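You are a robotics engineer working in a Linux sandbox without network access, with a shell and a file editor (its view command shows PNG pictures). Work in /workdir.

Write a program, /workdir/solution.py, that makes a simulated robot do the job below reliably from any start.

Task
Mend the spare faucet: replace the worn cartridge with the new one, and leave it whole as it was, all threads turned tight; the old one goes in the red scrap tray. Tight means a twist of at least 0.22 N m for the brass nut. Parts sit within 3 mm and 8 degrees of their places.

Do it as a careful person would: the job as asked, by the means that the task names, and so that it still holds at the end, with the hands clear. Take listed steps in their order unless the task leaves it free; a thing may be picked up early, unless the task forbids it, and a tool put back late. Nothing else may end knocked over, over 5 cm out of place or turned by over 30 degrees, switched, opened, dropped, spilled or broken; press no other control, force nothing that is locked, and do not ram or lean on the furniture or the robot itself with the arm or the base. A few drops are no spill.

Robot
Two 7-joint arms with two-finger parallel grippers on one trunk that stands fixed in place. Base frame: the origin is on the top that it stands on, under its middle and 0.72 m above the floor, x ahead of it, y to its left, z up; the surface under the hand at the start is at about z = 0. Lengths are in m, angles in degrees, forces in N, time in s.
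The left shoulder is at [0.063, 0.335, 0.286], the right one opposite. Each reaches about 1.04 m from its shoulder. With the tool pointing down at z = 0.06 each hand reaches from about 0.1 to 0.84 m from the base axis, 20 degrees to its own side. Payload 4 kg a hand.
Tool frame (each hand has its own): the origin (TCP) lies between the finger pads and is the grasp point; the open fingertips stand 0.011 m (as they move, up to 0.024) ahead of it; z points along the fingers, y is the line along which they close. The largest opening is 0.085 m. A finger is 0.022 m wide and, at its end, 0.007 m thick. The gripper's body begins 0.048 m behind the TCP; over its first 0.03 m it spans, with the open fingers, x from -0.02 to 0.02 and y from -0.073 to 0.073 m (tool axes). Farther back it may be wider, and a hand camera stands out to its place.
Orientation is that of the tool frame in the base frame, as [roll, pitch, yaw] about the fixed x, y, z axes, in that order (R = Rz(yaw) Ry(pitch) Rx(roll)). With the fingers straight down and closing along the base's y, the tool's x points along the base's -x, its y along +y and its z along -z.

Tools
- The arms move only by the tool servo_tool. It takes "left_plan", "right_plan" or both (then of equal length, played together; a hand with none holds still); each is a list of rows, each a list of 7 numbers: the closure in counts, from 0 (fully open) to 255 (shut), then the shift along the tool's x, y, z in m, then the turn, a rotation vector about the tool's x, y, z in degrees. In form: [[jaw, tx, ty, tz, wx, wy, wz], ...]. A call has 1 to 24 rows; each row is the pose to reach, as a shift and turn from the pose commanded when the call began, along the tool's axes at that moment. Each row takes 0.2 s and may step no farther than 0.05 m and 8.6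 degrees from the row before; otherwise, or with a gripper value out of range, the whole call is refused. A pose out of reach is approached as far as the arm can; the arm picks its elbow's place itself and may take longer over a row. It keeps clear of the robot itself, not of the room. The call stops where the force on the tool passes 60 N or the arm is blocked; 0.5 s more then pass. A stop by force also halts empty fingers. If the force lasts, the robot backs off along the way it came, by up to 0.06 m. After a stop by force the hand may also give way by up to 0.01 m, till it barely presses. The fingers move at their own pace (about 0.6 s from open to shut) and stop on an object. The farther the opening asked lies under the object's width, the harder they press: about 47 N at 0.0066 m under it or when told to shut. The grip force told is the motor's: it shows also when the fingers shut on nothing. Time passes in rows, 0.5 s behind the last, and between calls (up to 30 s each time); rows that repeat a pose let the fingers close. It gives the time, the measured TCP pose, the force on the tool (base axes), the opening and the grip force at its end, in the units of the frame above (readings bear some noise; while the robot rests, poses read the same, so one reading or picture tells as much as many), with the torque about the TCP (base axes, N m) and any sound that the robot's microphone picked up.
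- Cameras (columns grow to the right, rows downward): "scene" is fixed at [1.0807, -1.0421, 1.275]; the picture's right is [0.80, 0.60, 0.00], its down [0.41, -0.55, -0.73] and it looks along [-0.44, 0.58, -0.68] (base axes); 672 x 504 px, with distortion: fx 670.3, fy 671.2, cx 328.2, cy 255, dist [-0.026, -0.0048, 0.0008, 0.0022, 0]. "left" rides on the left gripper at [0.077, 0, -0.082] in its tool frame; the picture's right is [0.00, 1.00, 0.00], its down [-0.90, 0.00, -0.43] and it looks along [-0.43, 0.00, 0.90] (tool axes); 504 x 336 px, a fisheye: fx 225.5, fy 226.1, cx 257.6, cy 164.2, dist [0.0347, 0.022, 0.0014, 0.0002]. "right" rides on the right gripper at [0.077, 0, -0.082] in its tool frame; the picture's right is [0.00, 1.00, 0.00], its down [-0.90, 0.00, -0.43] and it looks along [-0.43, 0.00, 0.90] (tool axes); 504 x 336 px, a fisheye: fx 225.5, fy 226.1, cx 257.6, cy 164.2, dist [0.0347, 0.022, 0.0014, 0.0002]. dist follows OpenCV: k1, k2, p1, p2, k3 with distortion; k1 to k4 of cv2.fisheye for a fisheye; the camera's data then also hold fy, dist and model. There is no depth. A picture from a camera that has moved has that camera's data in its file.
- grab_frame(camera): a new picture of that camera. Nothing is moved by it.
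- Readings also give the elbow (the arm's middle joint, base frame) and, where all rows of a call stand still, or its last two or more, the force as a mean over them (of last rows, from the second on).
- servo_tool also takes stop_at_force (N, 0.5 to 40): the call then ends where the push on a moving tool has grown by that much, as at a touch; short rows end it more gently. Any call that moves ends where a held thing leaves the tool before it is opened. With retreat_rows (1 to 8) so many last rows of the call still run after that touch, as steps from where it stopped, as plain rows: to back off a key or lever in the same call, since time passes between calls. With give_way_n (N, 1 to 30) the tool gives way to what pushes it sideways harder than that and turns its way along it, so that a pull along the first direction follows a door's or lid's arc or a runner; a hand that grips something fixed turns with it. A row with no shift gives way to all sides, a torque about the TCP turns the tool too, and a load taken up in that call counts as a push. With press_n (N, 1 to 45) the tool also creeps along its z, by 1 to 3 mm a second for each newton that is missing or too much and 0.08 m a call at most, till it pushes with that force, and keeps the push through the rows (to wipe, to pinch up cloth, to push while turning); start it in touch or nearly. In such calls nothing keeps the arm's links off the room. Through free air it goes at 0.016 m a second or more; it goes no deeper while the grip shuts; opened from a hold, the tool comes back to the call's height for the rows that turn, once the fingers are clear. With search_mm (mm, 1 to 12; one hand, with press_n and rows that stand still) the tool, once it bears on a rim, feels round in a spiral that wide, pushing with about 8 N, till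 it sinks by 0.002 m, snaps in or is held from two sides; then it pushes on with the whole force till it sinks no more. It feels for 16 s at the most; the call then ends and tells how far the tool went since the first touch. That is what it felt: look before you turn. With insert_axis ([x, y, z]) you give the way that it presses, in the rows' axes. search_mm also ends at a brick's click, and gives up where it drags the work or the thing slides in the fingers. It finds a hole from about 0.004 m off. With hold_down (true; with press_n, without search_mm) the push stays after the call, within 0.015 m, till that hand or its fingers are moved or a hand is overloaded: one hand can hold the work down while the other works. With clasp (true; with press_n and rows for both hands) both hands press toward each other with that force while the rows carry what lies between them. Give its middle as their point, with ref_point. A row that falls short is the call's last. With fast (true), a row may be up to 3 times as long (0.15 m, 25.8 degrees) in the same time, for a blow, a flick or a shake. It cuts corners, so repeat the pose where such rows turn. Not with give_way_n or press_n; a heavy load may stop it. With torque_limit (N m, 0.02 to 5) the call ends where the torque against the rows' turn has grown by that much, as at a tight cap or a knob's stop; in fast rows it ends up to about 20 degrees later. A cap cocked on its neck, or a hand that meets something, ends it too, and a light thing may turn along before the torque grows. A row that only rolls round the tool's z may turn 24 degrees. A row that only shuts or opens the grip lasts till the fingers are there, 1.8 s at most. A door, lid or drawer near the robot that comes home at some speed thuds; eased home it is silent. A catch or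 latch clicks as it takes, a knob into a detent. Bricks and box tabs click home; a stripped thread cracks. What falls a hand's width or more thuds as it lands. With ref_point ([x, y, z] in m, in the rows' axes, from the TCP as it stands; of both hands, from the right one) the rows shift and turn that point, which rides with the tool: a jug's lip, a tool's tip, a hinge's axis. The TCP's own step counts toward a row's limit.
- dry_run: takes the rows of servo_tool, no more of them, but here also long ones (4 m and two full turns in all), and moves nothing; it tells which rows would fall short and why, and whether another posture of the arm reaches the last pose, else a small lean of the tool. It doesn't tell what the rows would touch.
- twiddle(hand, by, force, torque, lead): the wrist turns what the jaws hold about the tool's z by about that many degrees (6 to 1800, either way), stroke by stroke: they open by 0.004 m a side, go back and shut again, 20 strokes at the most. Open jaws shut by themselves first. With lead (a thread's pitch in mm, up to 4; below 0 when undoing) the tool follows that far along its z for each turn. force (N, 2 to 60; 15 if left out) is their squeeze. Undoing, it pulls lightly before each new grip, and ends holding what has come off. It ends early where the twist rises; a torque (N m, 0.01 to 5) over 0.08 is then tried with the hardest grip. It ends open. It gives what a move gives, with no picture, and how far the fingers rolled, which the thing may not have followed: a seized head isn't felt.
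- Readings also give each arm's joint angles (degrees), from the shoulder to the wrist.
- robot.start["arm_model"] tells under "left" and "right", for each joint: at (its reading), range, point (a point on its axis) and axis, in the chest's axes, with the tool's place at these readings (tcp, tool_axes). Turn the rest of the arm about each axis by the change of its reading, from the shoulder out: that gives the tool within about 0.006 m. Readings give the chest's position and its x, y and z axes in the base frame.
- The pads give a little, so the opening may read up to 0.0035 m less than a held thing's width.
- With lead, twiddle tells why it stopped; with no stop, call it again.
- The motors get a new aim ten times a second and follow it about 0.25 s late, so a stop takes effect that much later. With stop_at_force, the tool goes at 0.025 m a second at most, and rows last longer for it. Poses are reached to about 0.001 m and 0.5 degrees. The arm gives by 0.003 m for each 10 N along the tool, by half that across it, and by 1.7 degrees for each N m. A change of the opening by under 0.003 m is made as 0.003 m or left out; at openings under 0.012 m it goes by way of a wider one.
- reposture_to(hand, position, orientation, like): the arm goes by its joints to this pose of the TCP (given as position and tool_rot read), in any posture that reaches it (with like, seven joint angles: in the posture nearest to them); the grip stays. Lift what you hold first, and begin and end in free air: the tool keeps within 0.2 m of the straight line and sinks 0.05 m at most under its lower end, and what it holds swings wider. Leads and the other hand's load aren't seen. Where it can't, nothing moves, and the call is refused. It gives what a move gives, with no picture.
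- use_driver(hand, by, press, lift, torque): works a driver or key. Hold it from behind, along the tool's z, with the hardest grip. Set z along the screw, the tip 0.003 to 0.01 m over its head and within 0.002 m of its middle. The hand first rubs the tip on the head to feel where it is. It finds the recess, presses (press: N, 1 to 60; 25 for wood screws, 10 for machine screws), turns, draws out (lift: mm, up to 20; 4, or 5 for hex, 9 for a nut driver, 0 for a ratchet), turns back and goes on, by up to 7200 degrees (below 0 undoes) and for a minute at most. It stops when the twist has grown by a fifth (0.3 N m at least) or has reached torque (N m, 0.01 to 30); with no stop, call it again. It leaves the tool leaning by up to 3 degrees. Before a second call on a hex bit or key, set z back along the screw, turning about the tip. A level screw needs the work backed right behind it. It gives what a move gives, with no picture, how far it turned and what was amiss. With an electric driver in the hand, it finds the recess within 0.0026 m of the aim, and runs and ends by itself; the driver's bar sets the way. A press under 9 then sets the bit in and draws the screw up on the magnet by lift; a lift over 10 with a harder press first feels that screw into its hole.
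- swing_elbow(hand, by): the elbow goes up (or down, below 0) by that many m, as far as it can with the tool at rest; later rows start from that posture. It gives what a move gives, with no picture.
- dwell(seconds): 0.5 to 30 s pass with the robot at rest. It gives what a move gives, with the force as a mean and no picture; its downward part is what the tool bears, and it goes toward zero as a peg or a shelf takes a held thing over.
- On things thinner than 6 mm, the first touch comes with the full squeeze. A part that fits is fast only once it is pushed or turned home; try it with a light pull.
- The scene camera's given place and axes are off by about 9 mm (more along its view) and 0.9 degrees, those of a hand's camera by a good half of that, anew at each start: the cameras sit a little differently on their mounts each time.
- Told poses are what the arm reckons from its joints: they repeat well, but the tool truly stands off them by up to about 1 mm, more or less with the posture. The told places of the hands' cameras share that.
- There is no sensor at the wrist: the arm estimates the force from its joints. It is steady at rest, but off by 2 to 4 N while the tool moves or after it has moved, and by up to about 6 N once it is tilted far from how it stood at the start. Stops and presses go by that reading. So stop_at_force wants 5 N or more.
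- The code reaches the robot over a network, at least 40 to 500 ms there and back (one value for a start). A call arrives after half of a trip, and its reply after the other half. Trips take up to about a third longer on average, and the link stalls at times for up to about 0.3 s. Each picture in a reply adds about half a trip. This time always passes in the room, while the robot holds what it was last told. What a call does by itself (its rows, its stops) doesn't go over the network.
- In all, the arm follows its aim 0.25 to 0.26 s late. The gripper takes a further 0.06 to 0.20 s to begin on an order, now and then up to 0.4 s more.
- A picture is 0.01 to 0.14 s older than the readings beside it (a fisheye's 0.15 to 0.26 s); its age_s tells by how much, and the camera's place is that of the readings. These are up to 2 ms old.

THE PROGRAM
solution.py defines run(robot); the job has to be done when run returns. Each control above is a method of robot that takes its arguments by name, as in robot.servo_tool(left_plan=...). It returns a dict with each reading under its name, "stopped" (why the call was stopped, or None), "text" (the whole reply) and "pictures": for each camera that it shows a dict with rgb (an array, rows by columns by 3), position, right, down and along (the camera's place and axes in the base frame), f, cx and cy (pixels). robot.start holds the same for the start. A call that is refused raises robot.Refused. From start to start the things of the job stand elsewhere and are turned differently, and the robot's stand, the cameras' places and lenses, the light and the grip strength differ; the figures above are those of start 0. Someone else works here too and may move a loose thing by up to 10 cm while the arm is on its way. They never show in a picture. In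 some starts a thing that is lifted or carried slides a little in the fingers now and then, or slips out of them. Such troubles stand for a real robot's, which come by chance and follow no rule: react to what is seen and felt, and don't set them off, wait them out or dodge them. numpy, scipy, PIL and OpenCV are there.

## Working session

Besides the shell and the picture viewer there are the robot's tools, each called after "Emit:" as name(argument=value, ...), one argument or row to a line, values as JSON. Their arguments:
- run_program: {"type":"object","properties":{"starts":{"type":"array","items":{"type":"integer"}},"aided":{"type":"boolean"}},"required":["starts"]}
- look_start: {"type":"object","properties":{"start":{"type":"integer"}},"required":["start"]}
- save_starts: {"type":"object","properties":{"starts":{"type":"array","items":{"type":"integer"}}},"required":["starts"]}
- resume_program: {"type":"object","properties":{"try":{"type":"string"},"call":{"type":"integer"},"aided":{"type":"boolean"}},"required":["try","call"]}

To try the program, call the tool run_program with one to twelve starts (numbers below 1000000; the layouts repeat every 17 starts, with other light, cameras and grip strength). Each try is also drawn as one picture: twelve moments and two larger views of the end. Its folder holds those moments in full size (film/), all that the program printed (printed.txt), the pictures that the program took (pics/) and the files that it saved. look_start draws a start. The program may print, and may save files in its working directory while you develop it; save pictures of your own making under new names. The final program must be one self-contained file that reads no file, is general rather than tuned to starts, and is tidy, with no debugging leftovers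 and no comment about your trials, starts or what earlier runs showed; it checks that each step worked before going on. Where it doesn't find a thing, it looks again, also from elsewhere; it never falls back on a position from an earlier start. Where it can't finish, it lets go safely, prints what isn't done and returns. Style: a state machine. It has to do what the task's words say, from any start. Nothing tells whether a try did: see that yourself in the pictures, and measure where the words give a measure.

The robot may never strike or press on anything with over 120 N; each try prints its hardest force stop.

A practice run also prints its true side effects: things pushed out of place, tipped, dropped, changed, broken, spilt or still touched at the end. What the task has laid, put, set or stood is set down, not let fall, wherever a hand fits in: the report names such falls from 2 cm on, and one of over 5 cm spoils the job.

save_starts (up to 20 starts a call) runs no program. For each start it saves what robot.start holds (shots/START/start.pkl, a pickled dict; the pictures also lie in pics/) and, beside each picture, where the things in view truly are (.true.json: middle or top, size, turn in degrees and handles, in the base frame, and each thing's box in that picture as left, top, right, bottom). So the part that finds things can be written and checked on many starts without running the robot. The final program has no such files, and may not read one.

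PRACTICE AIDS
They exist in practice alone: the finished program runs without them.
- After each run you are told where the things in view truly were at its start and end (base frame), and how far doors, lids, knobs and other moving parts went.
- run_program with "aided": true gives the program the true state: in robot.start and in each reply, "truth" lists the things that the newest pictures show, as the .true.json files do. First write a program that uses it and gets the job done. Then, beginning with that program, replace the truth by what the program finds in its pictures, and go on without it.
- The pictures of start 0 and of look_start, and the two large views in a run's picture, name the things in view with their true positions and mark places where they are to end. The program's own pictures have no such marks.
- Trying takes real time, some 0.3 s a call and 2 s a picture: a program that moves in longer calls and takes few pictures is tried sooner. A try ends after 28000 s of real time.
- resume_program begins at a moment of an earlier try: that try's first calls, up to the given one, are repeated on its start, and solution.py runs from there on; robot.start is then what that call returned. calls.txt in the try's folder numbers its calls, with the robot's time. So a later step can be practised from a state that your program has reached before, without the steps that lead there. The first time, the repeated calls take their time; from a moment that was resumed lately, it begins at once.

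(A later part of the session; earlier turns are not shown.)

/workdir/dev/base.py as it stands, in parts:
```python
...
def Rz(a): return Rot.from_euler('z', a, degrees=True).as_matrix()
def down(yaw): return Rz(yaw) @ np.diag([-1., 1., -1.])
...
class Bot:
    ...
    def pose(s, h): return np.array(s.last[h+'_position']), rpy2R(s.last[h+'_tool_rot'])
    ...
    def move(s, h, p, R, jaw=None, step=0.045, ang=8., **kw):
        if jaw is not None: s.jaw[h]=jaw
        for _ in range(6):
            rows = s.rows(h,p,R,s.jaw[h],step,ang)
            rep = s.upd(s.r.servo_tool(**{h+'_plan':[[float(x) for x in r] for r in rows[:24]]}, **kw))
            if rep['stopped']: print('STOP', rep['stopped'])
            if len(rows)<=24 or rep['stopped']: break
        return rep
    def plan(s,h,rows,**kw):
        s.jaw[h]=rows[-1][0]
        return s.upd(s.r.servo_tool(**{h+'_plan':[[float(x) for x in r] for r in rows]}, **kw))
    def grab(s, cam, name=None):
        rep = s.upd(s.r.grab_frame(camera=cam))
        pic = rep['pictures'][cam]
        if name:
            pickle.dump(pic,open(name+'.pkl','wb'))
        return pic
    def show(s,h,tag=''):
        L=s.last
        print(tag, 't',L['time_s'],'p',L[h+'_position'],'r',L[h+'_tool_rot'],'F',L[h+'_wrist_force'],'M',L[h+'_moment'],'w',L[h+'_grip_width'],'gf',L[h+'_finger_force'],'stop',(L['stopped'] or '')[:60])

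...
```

Emit:
resume_program(
  try="011_start0",
  call=219,
  aided=true,
)

```text
start 0: the program ran to its end; ended at 349 s after 51 calls; force stops 0; side effects: fct nut is still touched; picture: runs/012_start0/film.png
truly, at the start (base frame, m): spare faucet body middle [0.559, -0.135, 0.066], turned -25.0 degrees; new cartridge middle [0.165, -0.122, 0.045], turned 6.0 degrees; chrome dome middle [0.576, -0.098, 0.143], turned -25.0 degrees; chrome handle middle [0.561, -0.13, 0.173], turned -25.0 degrees; fct scrap top [0.343, -0.167, 0.004], turned 87.0 degrees; faucet leaflet middle [0.364, 0.235, 0.133], turned -20.0 degrees; red scrap tray middle [0.343, -0.167, 0.018], turned 87.0 degrees
truly, at the end (base frame, m): spare faucet body middle [0.561, -0.136, 0.066], turned -25.0 degrees; new cartridge middle [0.58, -0.1, 0.129], turned -26.0 degrees; brass nut middle [0.578, -0.1, 0.135], turned -59.0 degrees; chrome dome middle [0.36, -0.309, 0.011], turned -34.0 degrees; chrome handle middle [0.481, -0.338, 0.017], turned 60.0 degrees; worn cartridge middle [0.345, -0.176, 0.045], turned -26.0 degrees; fct scrap top [0.342, -0.165, 0.004], turned 86.0 degrees; red scrap tray middle [0.342, -0.165, 0.018], turned 86.0 degrees; faucet leaflet middle [0.364, 0.235, 0.133], turned -20.0 degrees; white spares tray middle [0.164, -0.123, 0.006], turned 6.0 degrees
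 -0.03] w 0.0356 gf 47.3 stop stopped in row 20 (right hand): the force on the tool change
([0.579, -0.1, 0.139], -60.0, 0, [0.128, 0.151])
press t 291.8 p [0.5777, -0.0992, 0.1614] r [180.0, -0.1, 119.8] F [-1.3, 2.6, 5.4] M [-0.5, 0.26, -0.06] w 0.0356 gf 46.5 stop 
([0.579, -0.1, 0.139], -60.0, 0, [0.128, 0.15])
turn t 297.1 p [0.5789, -0.1007, 0.1605] r [180.0, -0.2, -60.1] F [-1.3, 0.6, 4.4] M [-0.26, -0.03, -0.08] w 0.0356 gf 46.7 stop 
0 ([0.579, -0.1, 0.139], 120.0, 0, [0.128, 0.15]) ([0.561, -0.136, 0.066], -25.0, 0, [0.0, 0.132])
grip t 303.7 p [0.5782, -0.1, 0.1561] r [-180.0, 0.1, 119.8] F [-1.4, 1.8, -0.2] M [-0.42, -0.16, -0.04] w 0.0403 gf 46.3 stop 
turn t 307.9 p [0.5782, -0.1001, 0.1553] r [180.0, 0.1, -60.0] F [3.5, 0.4, -2.7] M [-0.12, 0.39, -0.04] w 0.0403 gf 46.7 stop 
1 ([0.579, -0.1, 0.138], -60.0, 0, [0.127, 0.149]) ([0.561, -0.136, 0.066], -25.0, 0, [0.0, 0.132])
grip t 315.2 p [0.5781, -0.0996, 0.1564] r [-180.0, 0.0, 119.9] F [0.1, 0.2, 0.2] M [-0.09, 0.02, -0.03] w 0.0403 gf 46.4 stop 
turn t 318.8 p [0.5783, -0.1003, 0.1556] r [180.0, -0.1, -60.3] F [2.8, 0.4, -0.7] M [-0.43, 0.1, -0.02] w 0.0403 gf 46.8 stop 
2 ([0.579, -0.1, 0.137], 120.0, 0, [0.126, 0.148]) ([0.561, -0.136, 0.066], -25.0, 0, [0.0, 0.132])
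grip t 325.3 p [0.5779, -0.0999, 0.156] r [-180.0, -0.1, 119.9] F [0.3, 0.5, 1.8] M [-0.11, 0.1, -0.02] w 0.0403 gf 46.7 stop 
turn t 328.8 p [0.5784, -0.1004, 0.1553] r [-179.5, 0.0, -60.3] F [1.7, -1.4, -2.0] M [-0.14, -0.31, -0.02] w 0.0403 gf 45.8 stop 
3 ([0.579, -0.1, 0.136], -60.0, 0, [0.125, 0.148]) ([0.561, -0.136, 0.066], -25.0, 0, [0.0, 0.132])
grip t 335.1 p [0.5781, -0.0997, 0.1549] r [179.9, 0.0, 119.9] F [0.3, 1.3, 2.3] M [-0.33, 0.03, -0.08] w 0.0403 gf 47.0 stop 
turn t 338.6 p [0.5784, -0.1004, 0.1542] r [-180.0, 0.0, -60.3] F [0.2, 1.8, -2.2] M [-0.39, 0.11, -0.08] w 0.0403 gf 46.7 stop 
4 ([0.579, -0.1, 0.136], 119.0, 0, [0.125, 0.147]) ([0.561, -0.136, 0.066], -25.0, 0, [0.0, 0.132])
grip t 344.9 p [0.5783, -0.1002, 0.1547] r [180.0, -0.4, 119.9] F [2.1, -0.6, 0.3] M [-0.2, 0.33, -0.01] w 0.0403 gf 46.3 stop 
turn t 348.8 p [0.5784, -0.0998, 0.1565] r [-180.0, 0.0, -59.2] F [1.2, -1.2, -0.2] M [0.02, -0.24, 0.03] w 0.0356 gf 46.5 stop stopped in row 8 (right hand): the torque grew by the amount
5 ([0.578, -0.1, 0.135], -59.0, 0, [0.124, 0.146]) ([0.561, -0.136, 0.066], -25.0, 0, [0.0, 0.132])
stopped in row 8 (right hand): the torque grew by the amount asked; the commanded pose is now the measured one
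```

```bash
cd /workdir; tail -1 runs/012_start0/calls.txt; cat dev/base.py dev/kin.py > solution.py; cat >> solution.py <<'EOF'
def short(t): return (t['centre'],t['yaw'],t['tilt'],t['foot_top_z'])
def run(robot):
    b=Bot(robot); b.jaw['right']=255
    T=b.truth
    h='right'; g='left'
    for i in range(14):
        rep=b.plan(h,[[255,0,0,0,0,0,3]]*3); b.grab(h); L=b.last
        print(L['right_tool_rot'][2],L['right_moment'],L['right_grip_width'],T['brass nut']['yaw'],T['spare faucet body']['yaw'],rep['stopped'],[k for k in rep if 'sound' in k or 'hear' in k])
    print(rep['text'])
EOF
```

```text
270 348.9 s grab_frame
```

Emit:
resume_program(
  try="012_start0",
  call=270,
  aided=true,
)

```text
start 0: the program ran to its end; ended at 367 s after 28 calls; force stops 0; side effects: fct nut is still touched; picture: runs/013_start0/film.png
truly, at the start (base frame, m): spare faucet body middle [0.559, -0.135, 0.066], turned -25.0 degrees; new cartridge middle [0.165, -0.122, 0.045], turned 6.0 degrees; chrome dome middle [0.576, -0.098, 0.143], turned -25.0 degrees; chrome handle middle [0.561, -0.13, 0.173], turned -25.0 degrees; fct scrap top [0.343, -0.167, 0.004], turned 87.0 degrees; faucet leaflet middle [0.364, 0.235, 0.133], turned -20.0 degrees; red scrap tray middle [0.343, -0.167, 0.018], turned 87.0 degrees
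truly, at the end (base frame, m): spare faucet body middle [0.561, -0.135, 0.066], turned -27.0 degrees; new cartridge middle [0.58, -0.1, 0.129], turned -29.0 degrees; brass nut middle [0.579, -0.1, 0.135], turned -76.0 degrees; chrome dome middle [0.36, -0.309, 0.011], turned -34.0 degrees; chrome handle middle [0.481, -0.338, 0.017], turned 60.0 degrees; worn cartridge middle [0.345, -0.176, 0.045], turned -26.0 degrees; fct scrap top [0.342, -0.165, 0.004], turned 86.0 degrees; red scrap tray middle [0.342, -0.165, 0.018], turned 86.0 degrees; faucet leaflet middle [0.364, 0.235, 0.133], turned -20.0 degrees; white spares tray middle [0.164, -0.123, 0.006], turned 6.0 degrees
-61.2 [-0.35, 0.63, 0.49] 0.0356 -61.0 -25.0 None []
-64.0 [0.18, -0.38, 0.55] 0.0356 -64.0 -25.0 None []
-66.5 [0.13, -0.65, 0.36] 0.0356 -66.0 -25.0 None []
-69.5 [0.08, -0.55, 0.54] 0.0356 -69.0 -25.0 None []
-72.2 [-0.12, 0.61, 0.71] 0.0361 -71.0 -26.0 None []
-75.1 [-0.01, 0.71, 1.03] 0.0361 -74.0 -26.0 None []
-77.8 [-0.09, 0.41, 1.01] 0.0364 -75.0 -27.0 None []
-81.0 [-0.06, 0.19, 1.1] 0.0372 -75.0 -27.0 None []
-84.1 [-0.18, 0.08, 0.95] 0.0381 -76.0 -27.0 None []
-87.2 [-0.09, 0.24, 0.69] 0.0389 -76.0 -27.0 None []
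-90.1 [-0.19, 0.11, 0.77] 0.0392 -76.0 -27.0 None []
-93.4 [-0.37, -0.54, 0.44] 0.04 -76.0 -27.0 None []
-96.7 [0.06, 0.13, 0.5] 0.0403 -76.0 -27.0 None []
-99.7 [-0.23, -0.32, 0.53] 0.0409 -76.0 -27.0 None []
time_s: 366.7
left_position: [0.5051, 0.0432, 0.3888]
left_tool_rot: [-180.0, 42.0, 150.2]
left_wrist_force: [0.0, -1.1, 2.1]
left_mean force: [-0.02, -1.11, 2.07]
left_moment: [0.23, 0.22, 0.25]
left_grip_width: 0.0851
left_finger_force: 0.1
left_joint angles: [-31.2, 16.4, -81.5, 101.7, 42.0, 39.8, 141.7]
left_elbow: [0.1509, 0.398, 0.691]
right_position: [0.5786, -0.0999, 0.1563]
right_tool_rot: [-179.8, 0.1, -99.7]
right_wrist_force: [1.7, 0.4, -3.2]
right_mean force: [1.68, 0.66, -2.06]
right_moment: [-0.23, -0.32, 0.53]
right_grip_width: 0.0409
right_finger_force: 47.0
right_joint angles: [-125.8, -66.8, -92.8, 71.6, -67.2, 94.5, -81.9]
right_elbow: [0.2779, -0.0071, 0.4461]
right joints allow a turn about the tool's z of: [10.0, -290.0]
chest position: [0.0, 0.0, 0.2858]
chest axes: [[1.0, 0.0, 0.0], [0.0, 1.0, 0.0], [0.0, 0.0, 1.0]]
```

```bash
cd /workdir; cat dev/base.py dev/kin.py > solution.py; cat >> solution.py <<'EOF'
def short(t): return (t['centre'],t['yaw'],t['tilt'],t['foot_top_z'])
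def run(robot):
    b=Bot(robot); b.jaw['right']=255
    T=b.truth
    h='right'; g='left'
    f=np.array([0.5785,-0.1003,0]); fy=-25.5
    b.plan(h,[[0,0,0,0,0,0,0]])
    b.move(h,f+[0,0,0.25],down(150)); print(b.last['right_elbow'])
    n=np.array([0.36,-0.309,0])
    b.move(h,n+[0,0,0.25],down(180)); b.move(h,n+[0,0,0.07],down(180)); b.move(h,n+[0,0,0.023],down(180),step=0.01); b.show(h)
    b.plan(h,[[255,0,0,0,0,0,0]]); b.show(h,'grip')
    b.move(h,n+[0,0,0.24],down(180)); b.move(h,f+[0,0,0.24],down(180)); b.move(h,f+[0,0,0.2],down(180),step=0.01)
    b.move(h,f+[0,0,0.14],down(180),step=0.003,stop_at_force=6); b.show(h,'touch'); b.grab(h,'n2'); print(short(T['chrome dome']))
    b.plan(h,[[0,0,0,0,0,0,0]]); b.move(h,f+[0,0,0.24],down(180)); b.grab(h); print(short(T['chrome dome']))
    n=np.array([0.45,-0.32,0])
    b.move(h,n+[0,0,0.25],down(150)); b.move(h,n+[0,0,0.08],down(150)); b.move(h,n+[0,0,0.024],down(150),step=0.01); b.show(h); print(b.last['right_elbow'])
    b.plan(h,[[255,0,0,0,0,0,0]]); b.show(h,'grip')
    b.move(h,n+[0,0,0.24],down(150)); b.move(h,f+[0,0,0.24],down(fy+90)); b.move(h,f+[0,0,0.21],down(fy+90),step=0.01); b.grab(h); print(short(T['chrome handle']))
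    b.move(h,f+[0,0,0.16],down(fy+90),step=0.002,stop_at_force=6); b.show(h,'touch'); b.grab(h,'n3'); print(short(T['chrome handle']))
    for i in range(12):
        rep=b.plan(h,[[255,0,0,0.0015,0,0,0]]); b.show(h,'push'); b.grab(h); print(short(T['chrome handle']), [l for l in rep['text'].split('\n') if not l.startswith(('left','right','chest','time'))])
        if b.last['right_wrist_force'][2]>38: break
    b.plan(h,[[255,0,0,-0.008,0,0,0]]);b.plan(h,[[0,0,0,0,0,0,0]]); b.move(h,f+[0,0,0.26],down(fy+90)); b.grab(h); print(short(T['chrome handle']))
EOF
```

```text
(no output)
```

Emit:
resume_program(
  try="012_start0",
  call=270,
  aided=true,
)

```text
start 0: the program ran to its end; ended at 401 s after 52 calls; force stops 0; side effects: none; picture: runs/014_start0/film.png
truly, at the start (base frame, m): spare faucet body middle [0.559, -0.135, 0.066], turned -25.0 degrees; new cartridge middle [0.165, -0.122, 0.045], turned 6.0 degrees; chrome dome middle [0.576, -0.098, 0.143], turned -25.0 degrees; chrome handle middle [0.561, -0.13, 0.173], turned -25.0 degrees; fct scrap top [0.343, -0.167, 0.004], turned 87.0 degrees; faucet leaflet middle [0.364, 0.235, 0.133], turned -20.0 degrees; red scrap tray middle [0.343, -0.167, 0.018], turned 87.0 degrees
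truly, at the end (base frame, m): spare faucet body middle [0.561, -0.136, 0.066], turned -25.0 degrees; new cartridge middle [0.58, -0.1, 0.129], turned -26.0 degrees; brass nut middle [0.578, -0.1, 0.135], turned -59.0 degrees; chrome dome middle [0.578, -0.1, 0.145], turned -33.0 degrees; chrome handle middle [0.564, -0.132, 0.174], turned -25.0 degrees; worn cartridge middle [0.345, -0.176, 0.045], turned -26.0 degrees; fct scrap top [0.342, -0.165, 0.004], turned 86.0 degrees; red scrap tray middle [0.342, -0.165, 0.018], turned 86.0 degrees; faucet leaflet middle [0.364, 0.235, 0.133], turned -20.0 degrees
e, as far along as the tool got
touch t 386.7 p [0.5787, -0.0999, 0.181] r [179.9, -0.3, -115.8] F [-0.2, 0.8, -1.2] M [-0.15, 0.07, -0.08] w 0.042 gf 46.4 stop stopped in row 17 (right hand): the force on the tool change
([0.563, -0.132, 0.174], -26.0, 0, [0.156, 0.192])
push t 387.5 p [0.5788, -0.0999, 0.1809] r [179.9, -0.3, -115.7] F [-1.7, 1.9, 0.6] M [-0.15, 0.09, -0.09] w 0.042 gf 46.8 stop 
([0.564, -0.132, 0.174], -26.0, 0, [0.156, 0.192]) []
push t 388.4 p [0.5788, -0.0999, 0.1809] r [180.0, -0.2, -115.7] F [-3.2, 1.7, 4.1] M [-0.19, 0.15, -0.09] w 0.042 gf 46.2 stop 
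([0.564, -0.132, 0.174], -26.0, 0, [0.156, 0.192]) []
push t 389.3 p [0.5788, -0.1, 0.1809] r [180.0, -0.1, -115.7] F [-1.3, 3.1, 5.5] M [-0.18, 0.12, -0.09] w 0.042 gf 46.5 stop 
([0.564, -0.132, 0.174], -26.0, 0, [0.156, 0.192]) []
push t 390.2 p [0.5788, -0.1, 0.1808] r [180.0, -0.1, -115.7] F [-1.4, 3.2, 7.0] M [-0.18, 0.13, -0.08] w 0.042 gf 46.1 stop 
([0.564, -0.132, 0.174], -26.0, 0, [0.156, 0.192]) []
push t 391.1 p [0.5788, -0.1, 0.1808] r [-180.0, -0.1, -115.6] F [-2.1, 3.1, 10.3] M [-0.19, 0.15, -0.09] w 0.042 gf 46.7 stop 
([0.564, -0.132, 0.174], -26.0, 0, [0.156, 0.192]) []
push t 391.9 p [0.5788, -0.1, 0.1808] r [-180.0, -0.1, -115.7] F [-2.3, 3.1, 11.9] M [-0.2, 0.16, -0.08] w 0.042 gf 46.7 stop 
([0.564, -0.132, 0.174], -26.0, 0, [0.156, 0.192]) []
push t 392.8 p [0.5788, -0.1, 0.1808] r [-179.9, 0.0, -115.6] F [-3.3, 2.7, 14.5] M [-0.22, 0.19, -0.09] w 0.042 gf 46.1 stop 
([0.564, -0.132, 0.174], -26.0, 0, [0.156, 0.192]) []
push t 393.7 p [0.5788, -0.1, 0.1807] r [-179.9, 0.0, -115.6] F [-3.7, 2.8, 16.1] M [-0.21, 0.19, -0.08] w 0.042 gf 46.9 stop 
([0.564, -0.132, 0.174], -26.0, 1, [0.156, 0.192]) []
push t 394.6 p [0.5788, -0.1, 0.1807] r [-179.9, 0.1, -115.6] F [-4.5, 2.6, 19.2] M [-0.2, 0.21, -0.08] w 0.042 gf 46.5 stop 
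([0.564, -0.132, 0.174], -26.0, 1, [0.156, 0.192]) []
push t 395.5 p [0.5789, -0.1, 0.1807] r [-179.9, 0.1, -115.7] F [-4.9, 2.6, 20.9] M [-0.2, 0.21, -0.08] w 0.042 gf 46.7 stop 
([0.564, -0.132, 0.174], -26.0, 1, [0.156, 0.192]) []
push t 396.3 p [0.5789, -0.0999, 0.1806] r [-179.9, 0.2, -115.7] F [-5.7, 2.4, 24.1] M [-0.16, 0.23, -0.08] w 0.042 gf 46.3 stop 
([0.564, -0.132, 0.174], -26.0, 1, [0.156, 0.191]) []
push t 397.2 p [0.5789, -0.1, 0.1799] r [-179.8, 0.3, -115.6] F [-6.0, 2.4, 25.6] M [-0.15, 0.18, -0.07] w 0.042 gf 46.7 stop 
([0.564, -0.132, 0.174], -26.0, 0, [0.156, 0.191]) []
([0.564, -0.132, 0.174], -25.0, 0, [0.157, 0.192])
```

```bash
cd /workdir; head -8 runs/014_start0/printed.txt | cut -c1-170; sed -n 270,285p runs/014_start0/calls.txt | tr '\n' ';'; cat dev/base.py dev/kin.py > solution.py; cat >> solution.py <<'EOF'
def short(t): return (t['centre'],t['yaw'],t['tilt'],t['foot_top_z'])
def run(robot):
    b=Bot(robot); b.jaw['right']=255
    T=b.truth
    h='right'; g='left'
    b.show(h)
    for i in range(7):
        rep=b.plan(h,[[255,0,0,0.0015,0,0,0]]*2); b.show(h,'push'); b.grab(h); print(short(T['chrome dome']), [l for l in rep['text'].split('\n') if not l.startswith(('left','right','chest','time'))])
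    for i in range(12):
        rep=b.plan(h,[[255,0,0,-0.0015,0,0,0]]*2); b.show(h,'pull'); b.grab(h); print(short(T['chrome dome']), [l for l in rep['text'].split('\n') if not l.startswith(('left','right','chest','time'))])
EOF
```

```text
[0.2729, -0.0409, 0.5061]
 t 356.8 p [0.3607, -0.3084, 0.0226] r [-179.8, -0.2, -0.1] F [0.4, 0.4, -2.0] M [-0.23, 0.08, -0.07] w 0.0848 gf 0.0 stop 
grip t 358.5 p [0.3606, -0.3083, 0.0228] r [-179.8, -0.2, -0.1] F [0.3, 0.4, -2.0] M [-0.22, 0.06, -0.08] w 0.0504 gf 46.2 stop 
STOP stopped in row 17 (right hand): the force on the tool changed by as much as was asked; the commanded pose now lies on the row's line, as far along as the tool got
touch t 367.5 p [0.5792, -0.1, 0.1562] r [-179.9, -0.1, -0.2] F [0.6, -0.3, 1.0] M [-0.05, -0.07, 0.01] w 0.0504 gf 46.4 stop stopped in row 17 (right hand): the force on
([0.578, -0.1, 0.145], -34.0, 0, [0.133, 0.156])
([0.578, -0.1, 0.145], -33.0, 0, [0.133, 0.156])
 t 374.9 p [0.4498, -0.3198, 0.0238] r [180.0, -0.4, -30.3] F [2.5, -0.3, -1.9] M [-0.08, 0.33, -0.04] w 0.0851 gf 0.0 stop 
270 348.9 s grab_frame;271 350.5 s servo_tool;272 351.9 s servo_tool;273 353.9 s servo_tool;274 355.2 s servo_tool;275 356.8 s servo_tool;276 358.5 s servo_tool;277 360.1 s servo_tool;278 362.1 s servo_tool;279 363.4 s servo_tool;280 367.5 s servo_tool;281 367.6 s grab_frame;282 368.8 s servo_tool;283 369.8 s servo_tool;284 369.8 s grab_frame;285 371.8 s servo_tool;
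```

Emit:
resume_program(
  try="014_start0",
  call=281,
  aided=true,
)

```text
start 0: the program ran to its end; ended at 388 s after 38 calls; force stops 0; side effects: fct dome is still touched; picture: runs/015_start0/film.png
truly, at the start (base frame, m): spare faucet body middle [0.559, -0.135, 0.066], turned -25.0 degrees; new cartridge middle [0.165, -0.122, 0.045], turned 6.0 degrees; chrome dome middle [0.576, -0.098, 0.143], turned -25.0 degrees; chrome handle middle [0.561, -0.13, 0.173], turned -25.0 degrees; fct scrap top [0.343, -0.167, 0.004], turned 87.0 degrees; faucet leaflet middle [0.364, 0.235, 0.133], turned -20.0 degrees; red scrap tray middle [0.343, -0.167, 0.018], turned 87.0 degrees
truly, at the end (base frame, m): spare faucet body middle [0.56, -0.136, 0.066], turned -25.0 degrees; new cartridge middle [0.578, -0.1, 0.129], turned -26.0 degrees; brass nut middle [0.576, -0.1, 0.135], turned -58.0 degrees; chrome dome middle [0.576, -0.1, 0.144], turned -34.0 degrees; chrome handle middle [0.481, -0.338, 0.017], turned 60.0 degrees; worn cartridge middle [0.345, -0.176, 0.045], turned -26.0 degrees; fct scrap top [0.342, -0.165, 0.004], turned 86.0 degrees; red scrap tray middle [0.342, -0.165, 0.018], turned 86.0 degrees; faucet leaflet middle [0.364, 0.235, 0.133], turned -20.0 degrees; white spares tray middle [0.164, -0.123, 0.006], turned 6.0 degrees
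[0.5796, -0.1, 0.1548] r [-179.8, -0.3, -0.2] F [0.2, -0.2, 12.9] M [0.0, 0.01, -0.08] w 0.0504 gf 46.5 stop 
([0.578, -0.1, 0.143], -34.0, 0, [0.132, 0.155]) ['heard: snap']
push t 375.0 p [0.5796, -0.1, 0.1548] r [-179.8, -0.3, -0.2] F [-2.0, 0.1, 14.9] M [-0.04, 0.0, -0.1] w 0.0504 gf 46.7 stop 
([0.578, -0.1, 0.143], -34.0, 0, [0.132, 0.155]) []
pull t 376.1 p [0.5796, -0.0999, 0.1548] r [-179.9, -0.3, -0.3] F [-1.4, 0.2, 13.2] M [-0.04, -0.01, -0.11] w 0.0504 gf 46.4 stop 
([0.578, -0.1, 0.143], -34.0, 0, [0.132, 0.155]) []
pull t 377.2 p [0.5795, -0.0999, 0.1548] r [-179.9, -0.5, -0.3] F [-0.5, 0.5, 10.0] M [-0.06, 0.02, -0.1] w 0.0504 gf 46.8 stop 
([0.578, -0.1, 0.143], -34.0, 0, [0.132, 0.155]) []
pull t 378.3 p [0.5795, -0.1, 0.1548] r [-179.8, -0.5, -0.3] F [-0.3, 0.3, 8.6] M [0.01, -0.01, -0.11] w 0.0504 gf 46.9 stop 
([0.578, -0.1, 0.143], -34.0, 0, [0.132, 0.155]) []
pull t 379.4 p [0.5795, -0.1, 0.1549] r [-179.9, -0.5, -0.3] F [0.1, 0.5, 7.0] M [0.0, -0.04, -0.13] w 0.0504 gf 46.6 stop 
([0.578, -0.1, 0.143], -34.0, 0, [0.132, 0.155]) []
pull t 380.4 p [0.5795, -0.1, 0.1549] r [-179.9, -0.5, -0.3] F [1.0, 0.7, 3.5] M [0.01, -0.08, -0.13] w 0.0504 gf 46.2 stop 
([0.578, -0.1, 0.143], -34.0, 0, [0.132, 0.155]) []
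pull t 381.5 p [0.5795, -0.1, 0.1549] r [-179.9, -0.5, -0.3] F [1.4, 0.9, 2.0] M [0.03, -0.09, -0.13] w 0.0504 gf 46.9 stop 
([0.578, -0.1, 0.143], -34.0, 0, [0.132, 0.155]) []
pull t 382.6 p [0.5795, -0.1, 0.1549] r [-179.9, -0.5, -0.3] F [2.4, 1.0, -1.3] M [0.05, -0.13, -0.12] w 0.0504 gf 46.5 stop 
([0.578, -0.1, 0.143], -34.0, 0, [0.132, 0.155]) []
pull t 383.7 p [0.5795, -0.0999, 0.1549] r [-179.9, -0.5, -0.3] F [2.9, 1.0, -2.9] M [0.07, -0.15, -0.13] w 0.0504 gf 46.3 stop 
([0.578, -0.1, 0.143], -34.0, 0, [0.132, 0.155]) []
pull t 384.8 p [0.5795, -0.1, 0.1549] r [-179.9, -0.4, -0.3] F [3.9, 1.2, -6.1] M [0.09, -0.17, -0.09] w 0.0504 gf 46.3 stop 
([0.578, -0.1, 0.143], -34.0, 0, [0.132, 0.155]) []
pull t 385.8 p [0.5795, -0.1, 0.1549] r [-179.8, -0.4, -0.2] F [4.4, 1.2, -7.6] M [0.11, -0.18, -0.05] w 0.0504 gf 46.1 stop 
([0.578, -0.1, 0.143], -34.0, 0, [0.132, 0.155]) []
pull t 386.9 p [0.5788, -0.0997, 0.155] r [-179.8, -0.3, -0.1] F [4.1, 1.1, -10.4] M [0.13, -0.12, -0.02] w 0.0504 gf 46.0 stop 
([0.578, -0.1, 0.143], -34.0, 0, [0.132, 0.155]) []
pull t 388.0 p [0.5778, -0.0997, 0.1551] r [-179.8, -0.2, -0.1] F [3.1, 0.7, -11.9] M [0.16, -0.11, 0.0] w 0.0504 gf 46.5 stop 
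([0.576, -0.1, 0.144], -34.0, 0, [0.132, 0.155]) []
```

```bash
cd /workdir; d=$(ls -d runs/* | tail -1); cut -c1-150 $d/printed.txt | paste - - | awk '{$1=$1};1' | cut -c1-230
```

```text
t 367.6 p [0.5793, -0.1, 0.1561] r [-179.9, -0.1, -0.2] F [0.5, -0.3, 1.0] M [-0.05, -0.07, 0.01] w 0.0504 gf 46.4 stop push t 368.6 p [0.5792, -0.1002, 0.1561] r [-179.8, -0.2, -0.2] F [2.2, 0.3, 1.9] M [0.02, -0.07, 0.0] w 0.050
([0.578, -0.1, 0.145], -34.0, 0, [0.133, 0.156]) [] push t 369.6 p [0.5793, -0.1002, 0.156] r [-179.8, -0.2, -0.2] F [1.5, 0.3, 5.1] M [0.01, -0.06, 0.01] w 0.0504 gf 46.2 stop
([0.578, -0.1, 0.145], -34.0, 0, [0.133, 0.156]) [] push t 370.7 p [0.5795, -0.1002, 0.156] r [-179.8, -0.2, -0.2] F [-0.3, -0.7, 7.0] M [-0.01, -0.03, 0.01] w 0.0504 gf 46.6 stop
([0.578, -0.1, 0.145], -34.0, 0, [0.133, 0.156]) [] push t 371.8 p [0.5794, -0.1002, 0.1559] r [-179.8, -0.3, -0.2] F [0.5, -0.6, 10.0] M [0.01, -0.04, -0.02] w 0.0504 gf 46.4 stop
([0.578, -0.1, 0.144], -34.0, 0, [0.133, 0.156]) [] push t 372.9 p [0.5795, -0.1003, 0.1559] r [-179.8, -0.3, -0.2] F [-0.3, 0.0, 11.7] M [0.01, -0.02, -0.02] w 0.0504 gf 46.2 stop
([0.578, -0.1, 0.144], -34.0, 0, [0.133, 0.156]) [] push t 374.0 p [0.5796, -0.1, 0.1548] r [-179.8, -0.3, -0.2] F [0.2, -0.2, 12.9] M [0.0, 0.01, -0.08] w 0.0504 gf 46.5 stop
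([0.578, -0.1, 0.143], -34.0, 0, [0.132, 0.155]) ['heard: snap'] push t 375.0 p [0.5796, -0.1, 0.1548] r [-179.8, -0.3, -0.2] F [-2.0, 0.1, 14.9] M [-0.04, 0.0, -0.1] w 0.0504 gf 46.7 stop
([0.578, -0.1, 0.143], -34.0, 0, [0.132, 0.155]) [] pull t 376.1 p [0.5796, -0.0999, 0.1548] r [-179.9, -0.3, -0.3] F [-1.4, 0.2, 13.2] M [-0.04, -0.01, -0.11] w 0.0504 gf 46.4 stop
([0.578, -0.1, 0.143], -34.0, 0, [0.132, 0.155]) [] pull t 377.2 p [0.5795, -0.0999, 0.1548] r [-179.9, -0.5, -0.3] F [-0.5, 0.5, 10.0] M [-0.06, 0.02, -0.1] w 0.0504 gf 46.8 stop
([0.578, -0.1, 0.143], -34.0, 0, [0.132, 0.155]) [] pull t 378.3 p [0.5795, -0.1, 0.1548] r [-179.8, -0.5, -0.3] F [-0.3, 0.3, 8.6] M [0.01, -0.01, -0.11] w 0.0504 gf 46.9 stop
([0.578, -0.1, 0.143], -34.0, 0, [0.132, 0.155]) [] pull t 379.4 p [0.5795, -0.1, 0.1549] r [-179.9, -0.5, -0.3] F [0.1, 0.5, 7.0] M [0.0, -0.04, -0.13] w 0.0504 gf 46.6 stop
([0.578, -0.1, 0.143], -34.0, 0, [0.132, 0.155]) [] pull t 380.4 p [0.5795, -0.1, 0.1549] r [-179.9, -0.5, -0.3] F [1.0, 0.7, 3.5] M [0.01, -0.08, -0.13] w 0.0504 gf 46.2 stop
([0.578, -0.1, 0.143], -34.0, 0, [0.132, 0.155]) [] pull t 381.5 p [0.5795, -0.1, 0.1549] r [-179.9, -0.5, -0.3] F [1.4, 0.9, 2.0] M [0.03, -0.09, -0.13] w 0.0504 gf 46.9 stop
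([0.578, -0.1, 0.143], -34.0, 0, [0.132, 0.155]) [] pull t 382.6 p [0.5795, -0.1, 0.1549] r [-179.9, -0.5, -0.3] F [2.4, 1.0, -1.3] M [0.05, -0.13, -0.12] w 0.0504 gf 46.5 stop
([0.578, -0.1, 0.143], -34.0, 0, [0.132, 0.155]) [] pull t 383.7 p [0.5795, -0.0999, 0.1549] r [-179.9, -0.5, -0.3] F [2.9, 1.0, -2.9] M [0.07, -0.15, -0.13] w 0.0504 gf 46.3 stop
([0.578, -0.1, 0.143], -34.0, 0, [0.132, 0.155]) [] pull t 384.8 p [0.5795, -0.1, 0.1549] r [-179.9, -0.4, -0.3] F [3.9, 1.2, -6.1] M [0.09, -0.17, -0.09] w 0.0504 gf 46.3 stop
([0.578, -0.1, 0.143], -34.0, 0, [0.132, 0.155]) [] pull t 385.8 p [0.5795, -0.1, 0.1549] r [-179.8, -0.4, -0.2] F [4.4, 1.2, -7.6] M [0.11, -0.18, -0.05] w 0.0504 gf 46.1 stop
([0.578, -0.1, 0.143], -34.0, 0, [0.132, 0.155]) [] pull t 386.9 p [0.5788, -0.0997, 0.155] r [-179.8, -0.3, -0.1] F [4.1, 1.1, -10.4] M [0.13, -0.12, -0.02] w 0.0504 gf 46.0 stop
([0.578, -0.1, 0.143], -34.0, 0, [0.132, 0.155]) [] pull t 388.0 p [0.5778, -0.0997, 0.1551] r [-179.8, -0.2, -0.1] F [3.1, 0.7, -11.9] M [0.16, -0.11, 0.0] w 0.0504 gf 46.5 stop
([0.576, -0.1, 0.144], -34.0, 0, [0.132, 0.155]) []
```

```bash
cd /workdir; sed -n 290,296p runs/015_start0/calls.txt | tr '\n' ';'; cat dev/base.py dev/kin.py > solution.py; cat >> solution.py <<'EOF'
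def short(t): return (t['centre'],t['yaw'],t['tilt'],t['foot_top_z'])
def run(robot):
    b=Bot(robot); b.jaw['right']=255
    T=b.truth
    h='right'; g='left'
    f=np.array([0.5785,-0.1003,0]); fy=-25.5
    def line(tag,rep,name):
        L=b.last; print(tag,L['time_s'],L['right_position'],L['right_wrist_force'],{k:v for k,v in rep.items() if not k.startswith(('left','right','chest','text','truth','time','pict'))},end=' '); b.grab(h); print(short(T[name]))
    b.plan(h,[[255,0,0,-0.009,0,0,0]]); b.plan(h,[[0,0,0,0,0,0,0]]); b.move(h,f+[0,0,0.24],down(180)); b.grab(h); print(short(T['chrome dome']))
    n=np.array([0.45,-0.32,0])
    b.move(h,n+[0,0,0.25],down(150)); b.move(h,n+[0,0,0.08],down(150)); b.move(h,n+[0,0,0.024],down(150),step=0.01)
    b.plan(h,[[255,0,0,0,0,0,0]])
    b.move(h,n+[0,0,0.24],down(150)); b.move(h,f+[0,0,0.24],down(fy+90)); b.move(h,f+[0,0,0.21],down(fy+90),step=0.01)
    rep=b.move(h,f+[0,0,0.16],down(fy+90),step=0.002,stop_at_force=6); line('touch',rep,'chrome handle')
    for F in (15,20,25,30,35,40,45):
        rep=b.plan(h,[[255,0,0,0,0,0,0]]*8,press_n=F); line(f'press{F}',rep,'chrome handle')
        if 'heard' in rep['text']: break
    for i in range(4):
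        rep=b.plan(h,[[255,0,0,-0.0015,0,0,0]]*2); line('pull',rep,'chrome handle')
EOF
```

```text
290 372.9 s servo_tool;291 372.9 s grab_frame;292 374.0 s servo_tool;293 374.0 s grab_frame;294 375.0 s servo_tool;295 375.1 s grab_frame;296 376.1 s servo_tool;
```

Emit:
resume_program(
  try="015_start0",
  call=295,
  aided=true,
)

```text
start 0: the program ran to its end; ended at 416 s after 35 calls; force stops 0; side effects: fct dome is still touched; fct lever is still touched; picture: runs/016_start0/film.png
truly, at the start (base frame, m): spare faucet body middle [0.559, -0.135, 0.066], turned -25.0 degrees; new cartridge middle [0.165, -0.122, 0.045], turned 6.0 degrees; chrome dome middle [0.576, -0.098, 0.143], turned -25.0 degrees; chrome handle middle [0.561, -0.13, 0.173], turned -25.0 degrees; fct scrap top [0.343, -0.167, 0.004], turned 87.0 degrees; faucet leaflet middle [0.364, 0.235, 0.133], turned -20.0 degrees; red scrap tray middle [0.343, -0.167, 0.018], turned 87.0 degrees
truly, at the end (base frame, m): spare faucet body middle [0.561, -0.136, 0.066], turned -25.0 degrees; new cartridge middle [0.58, -0.1, 0.129], turned -26.0 degrees; chrome dome middle [0.579, -0.1, 0.143], turned -34.0 degrees; chrome handle middle [0.563, -0.131, 0.174], turned -26.0 degrees; worn cartridge middle [0.345, -0.176, 0.045], turned -26.0 degrees; fct scrap top [0.342, -0.165, 0.004], turned 86.0 degrees; red scrap tray middle [0.342, -0.165, 0.018], turned 86.0 degrees; faucet leaflet middle [0.364, 0.235, 0.133], turned -20.0 degrees; white spares tray middle [0.164, -0.123, 0.006], turned 6.0 degrees
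([0.578, -0.1, 0.143], -34.0, 0, [0.132, 0.155])
STOP stopped in row 19 (right hand): the force on the tool changed by as much as was asked; the commanded pose now lies on the row's line, as far along as the tool got
touch 395.3 [0.5785, -0.0998, 0.1811] [0.7, -0.8, -2.4] {'stopped': "stopped in row 19 (right hand): the force on the tool changed by as much as was asked; the commanded pose now lies on the row's line, as far along as the tool got", 'stopped in row 19 (right hand)': "the force on the tool changed by as much as was asked; the commanded pose now lies on the row's line, as far along as the tool got"} ([0.563, -0.131, 0.174], -26.0, 0, [0.157, 0.192])
press15 397.7 [0.5787, -0.1, 0.1809] [-2.8, -1.1, 13.3] {'stopped': None} ([0.563, -0.132, 0.174], -26.0, 0, [0.157, 0.191])
press20 400.0 [0.5787, -0.1, 0.1809] [-4.0, -1.4, 18.1] {'stopped': None} ([0.563, -0.132, 0.174], -26.0, 0, [0.156, 0.191])
press25 402.3 [0.5787, -0.0999, 0.1805] [-5.5, -1.6, 24.2] {'stopped': None} ([0.564, -0.132, 0.174], -26.0, 0, [0.156, 0.191])
press30 404.6 [0.5791, -0.0994, 0.1734] [-6.2, -2.2, 29.9] {'stopped': None} ([0.563, -0.131, 0.174], -26.0, 0, [0.156, 0.191])
press35 406.9 [0.5791, -0.0993, 0.173] [-8.0, -1.6, 33.5] {'stopped': None} ([0.563, -0.131, 0.174], -26.0, 0, [0.156, 0.191])
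press40 409.2 [0.5791, -0.0993, 0.1729] [-9.7, -2.2, 39.5] {'stopped': None} ([0.563, -0.131, 0.174], -26.0, 0, [0.156, 0.191])
press45 411.5 [0.579, -0.0993, 0.1727] [-11.1, -2.0, 44.2] {'stopped': None} ([0.563, -0.131, 0.174], -26.0, 0, [0.156, 0.191])
pull 412.5 [0.579, -0.0993, 0.1727] [-10.4, -1.8, 41.0] {'stopped': None} ([0.563, -0.131, 0.174], -26.0, 0, [0.156, 0.191])
pull 413.6 [0.579, -0.0993, 0.1727] [-9.7, -1.7, 37.8] {'stopped': None} ([0.563, -0.131, 0.174], -26.0, 0, [0.157, 0.191])
pull 414.7 [0.579, -0.0992, 0.1728] [-9.2, -1.6, 36.3] {'stopped': None} ([0.563, -0.131, 0.174], -26.0, 0, [0.157, 0.191])
pull 415.8 [0.579, -0.0992, 0.1728] [-8.5, -1.6, 33.0] {'stopped': None} ([0.563, -0.131, 0.174], -26.0, 0, [0.157, 0.191])
```

```bash
cd /workdir; d=$(ls -d runs/* | tail -1); cut -c1-250 $d/printed.txt | head -8
```

```text
([0.578, -0.1, 0.143], -34.0, 0, [0.132, 0.155])
STOP stopped in row 19 (right hand): the force on the tool changed by as much as was asked; the commanded pose now lies on the row's line, as far along as the tool got
touch 395.3 [0.5785, -0.0998, 0.1811] [0.7, -0.8, -2.4] {'stopped': "stopped in row 19 (right hand): the force on the tool changed by as much as was asked; the commanded pose now lies on the row's line, as far along as the tool got", 'stopped in row 
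press15 397.7 [0.5787, -0.1, 0.1809] [-2.8, -1.1, 13.3] {'stopped': None} ([0.563, -0.132, 0.174], -26.0, 0, [0.157, 0.191])
press20 400.0 [0.5787, -0.1, 0.1809] [-4.0, -1.4, 18.1] {'stopped': None} ([0.563, -0.132, 0.174], -26.0, 0, [0.156, 0.191])
press25 402.3 [0.5787, -0.0999, 0.1805] [-5.5, -1.6, 24.2] {'stopped': None} ([0.564, -0.132, 0.174], -26.0, 0, [0.156, 0.191])
press30 404.6 [0.5791, -0.0994, 0.1734] [-6.2, -2.2, 29.9] {'stopped': None} ([0.563, -0.131, 0.174], -26.0, 0, [0.156, 0.191])
press35 406.9 [0.5791, -0.0993, 0.173] [-8.0, -1.6, 33.5] {'stopped': None} ([0.563, -0.131, 0.174], -26.0, 0, [0.156, 0.191])
```

```bash
cd /workdir; sed -n 306,312p runs/016_start0/calls.txt | tr '\n' ';'; cat dev/base.py dev/kin.py > solution.py; cat >> solution.py <<'EOF'
def short(t): return (t['centre'],t['yaw'],t['tilt'],t['foot_top_z'])
def run(robot):
    b=Bot(robot); b.jaw['right']=255
    T=b.truth
    h='right'; g='left'
    f=np.array([0.5785,-0.1003,0]); fy=-25.5
    def line(tag,rep,name):
        L=b.last; print(tag,L['time_s'],L['right_position'],L['right_wrist_force'],{k:v for k,v in rep.items() if not k.startswith(('left','right','chest','text','truth','time','pict','stop'))},end=' '); b.grab(h); print(short(T[name]))
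    b.plan(h,[[0,0,0,0,0,0,0]]); b.move(h,f+[0,0,0.23],down(fy+90)); b.plan(h,[[255,0,0,0,0,0,0]])
    rep=b.move(h,f+[0,0,0.2],down(fy+90),step=0.002,stop_at_force=6); line('touch',rep,'chrome handle')
    for F in (15,20,25,30,35,40,45):
        rep=b.plan(h,[[255,0,0,0,0,0,0]]*8,press_n=F); line(f'press{F}',rep,'chrome handle')
        if 'heard' in rep['text']: break
    b.move(h,f+[0,0,0.23],down(fy+90)); b.plan(h,[[0,0,0,0,0,0,0]]); b.grab(h); print(short(T['chrome handle']))
    b.move(h,f+[0,0,0.177],down(fy+90),step=0.01); b.plan(h,[[255,0,0,0,0,0,0]]);
    for i in range(6):
        rep=b.plan(h,[[255,0,0,-0.001,0,0,0]]*2); line('pull',rep,'chrome handle')
EOF
```

```text
306 390.9 s servo_tool;307 395.3 s servo_tool;308 395.5 s grab_frame;309 397.7 s servo_tool;310 397.7 s grab_frame;311 400.0 s servo_tool;312 400.1 s grab_frame;
```

Emit:
resume_program(
  try="016_start0",
  call=308,
  aided=true,
)

```text
start 0: the program ran to its end; ended at 425 s after 30 calls; force stops 0; side effects: fct lever is still touched; picture: runs/017_start0/film.png
truly, at the start (base frame, m): spare faucet body middle [0.559, -0.135, 0.066], turned -25.0 degrees; new cartridge middle [0.165, -0.122, 0.045], turned 6.0 degrees; chrome dome middle [0.576, -0.098, 0.143], turned -25.0 degrees; chrome handle middle [0.561, -0.13, 0.173], turned -25.0 degrees; fct scrap top [0.343, -0.167, 0.004], turned 87.0 degrees; faucet leaflet middle [0.364, 0.235, 0.133], turned -20.0 degrees; red scrap tray middle [0.343, -0.167, 0.018], turned 87.0 degrees
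truly, at the end (base frame, m): spare faucet body middle [0.561, -0.136, 0.066], turned -25.0 degrees; new cartridge middle [0.58, -0.101, 0.129], turned -26.0 degrees; chrome dome middle [0.578, -0.1, 0.144], turned -34.0 degrees; chrome handle middle [0.563, -0.132, 0.173], turned -25.0 degrees; worn cartridge middle [0.345, -0.176, 0.045], turned -26.0 degrees; fct scrap top [0.342, -0.165, 0.004], turned 86.0 degrees; red scrap tray middle [0.342, -0.165, 0.018], turned 86.0 degrees; faucet leaflet middle [0.364, 0.235, 0.133], turned -20.0 degrees
STOP stopped in row 15 (right hand): the force on the tool changed by as much as was asked; the commanded pose now lies on the row's line, as far along as the tool got
touch 402.9 [0.5791, -0.1, 0.2077] [-0.4, 0.0, -0.4] {} ([0.564, -0.132, 0.174], -25.0, 0, [0.157, 0.192])
press15 405.1 [0.5792, -0.1, 0.2075] [-2.2, -0.9, 14.8] {} ([0.564, -0.132, 0.174], -25.0, 0, [0.157, 0.191])
press20 407.4 [0.5793, -0.1001, 0.2074] [-3.2, -1.1, 19.6] {} ([0.564, -0.132, 0.174], -25.0, 0, [0.156, 0.191])
press25 409.7 [0.5794, -0.1001, 0.2073] [-4.5, -1.1, 25.7] {} ([0.564, -0.132, 0.174], -25.0, 0, [0.156, 0.191])
press30 412.0 [0.5787, -0.1001, 0.206] [-6.7, 0.3, 30.0] {'heard': 'snap'} ([0.563, -0.132, 0.173], -25.0, 0, [0.156, 0.19])
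([0.563, -0.132, 0.173], -25.0, 0, [0.156, 0.19])
pull 419.3 [0.578, -0.1001, 0.1768] [0.9, 1.9, -3.6] {} ([0.563, -0.132, 0.173], -25.0, 0, [0.156, 0.19])
pull 420.4 [0.578, -0.1001, 0.1768] [0.7, 1.9, -6.6] {} ([0.563, -0.132, 0.173], -25.0, 0, [0.156, 0.19])
pull 421.5 [0.578, -0.1001, 0.1768] [0.9, 1.8, -9.9] {} ([0.563, -0.132, 0.173], -25.0, 0, [0.156, 0.19])
pull 422.6 [0.578, -0.1001, 0.1768] [0.7, 1.8, -12.6] {} ([0.563, -0.132, 0.173], -25.0, 0, [0.156, 0.19])
pull 423.7 [0.578, -0.1002, 0.1769] [0.5, 2.0, -14.3] {} ([0.563, -0.132, 0.173], -25.0, 0, [0.156, 0.19])
pull 424.8 [0.5778, -0.1006, 0.1767] [0.0, 1.0, -16.0] {} ([0.563, -0.132, 0.173], -25.0, 0, [0.156, 0.191])
```

```bash
cd /workdir; sed -n 205,213p runs/011_start0/calls.txt | tr '\n' ';'; cat dev/base.py dev/kin.py > solution.py; cat >> solution.py <<'EOF'
def short(t): return (t['centre'],t['yaw'],t['tilt'])
def run(robot):
    b=Bot(robot); b.jaw['right']=255
    T=b.truth
    h='right'
    for dx,dy,da in [(0,0,3),(0,0,-3),(0,0,6),(0,0,-6),(0,0,10),(0,0,-10),(1.5,0,0),(-1.5,0,0),(0,1.5,0),(0,-1.5,0),(0,3,0),(0,-3,0),(3,0,0),(-3,0,0),(0,5,0)]:
        b.grab(h); b.grab('scene'); fb=T['spare faucet body']; fy=fb['yaw']; f=np.array(fb['centre'])+Rz(fy)@[0,0.04,0]; f[2]=0
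        p=f+Rz(fy)@[dx/1000,dy/1000,0]; R=down(fy+180+da)
        b.move(h,p+[0,0,0.21],R,step=0.01); b.move(h,p+[0,0,0.207],R,step=0.01); b.grab(h); s0=short(T['new cartridge'])
        rows=b.rows(h,p+[0,0,0.16],R,255,step=0.003); b.plan(h,rows,stop_at_force=6); z1=b.last['right_position'][2]
        b.plan(h,[[255,0,0,0,0,0,0]]*6,press_n=19); L=b.last; b.grab(h)
        print(dx,dy,da,'touch',z1,'end',L['right_position'],L['right_tool_rot'],L['right_wrist_force'],s0,short(T['new cartridge']),short(T['spare faucet body']))
        q,Q=b.pose(h); b.move(h,[q[0],q[1],0.21],Q,step=0.005)
EOF
```

```text
205 237.7 s grab_frame;206 239.1 s servo_tool;207 239.2 s grab_frame;208 240.8 s servo_tool;209 243.5 s servo_tool;210 244.9 s servo_tool;211 245.0 s grab_frame;212 247.9 s servo_tool;213 247.9 s grab_frame;
```

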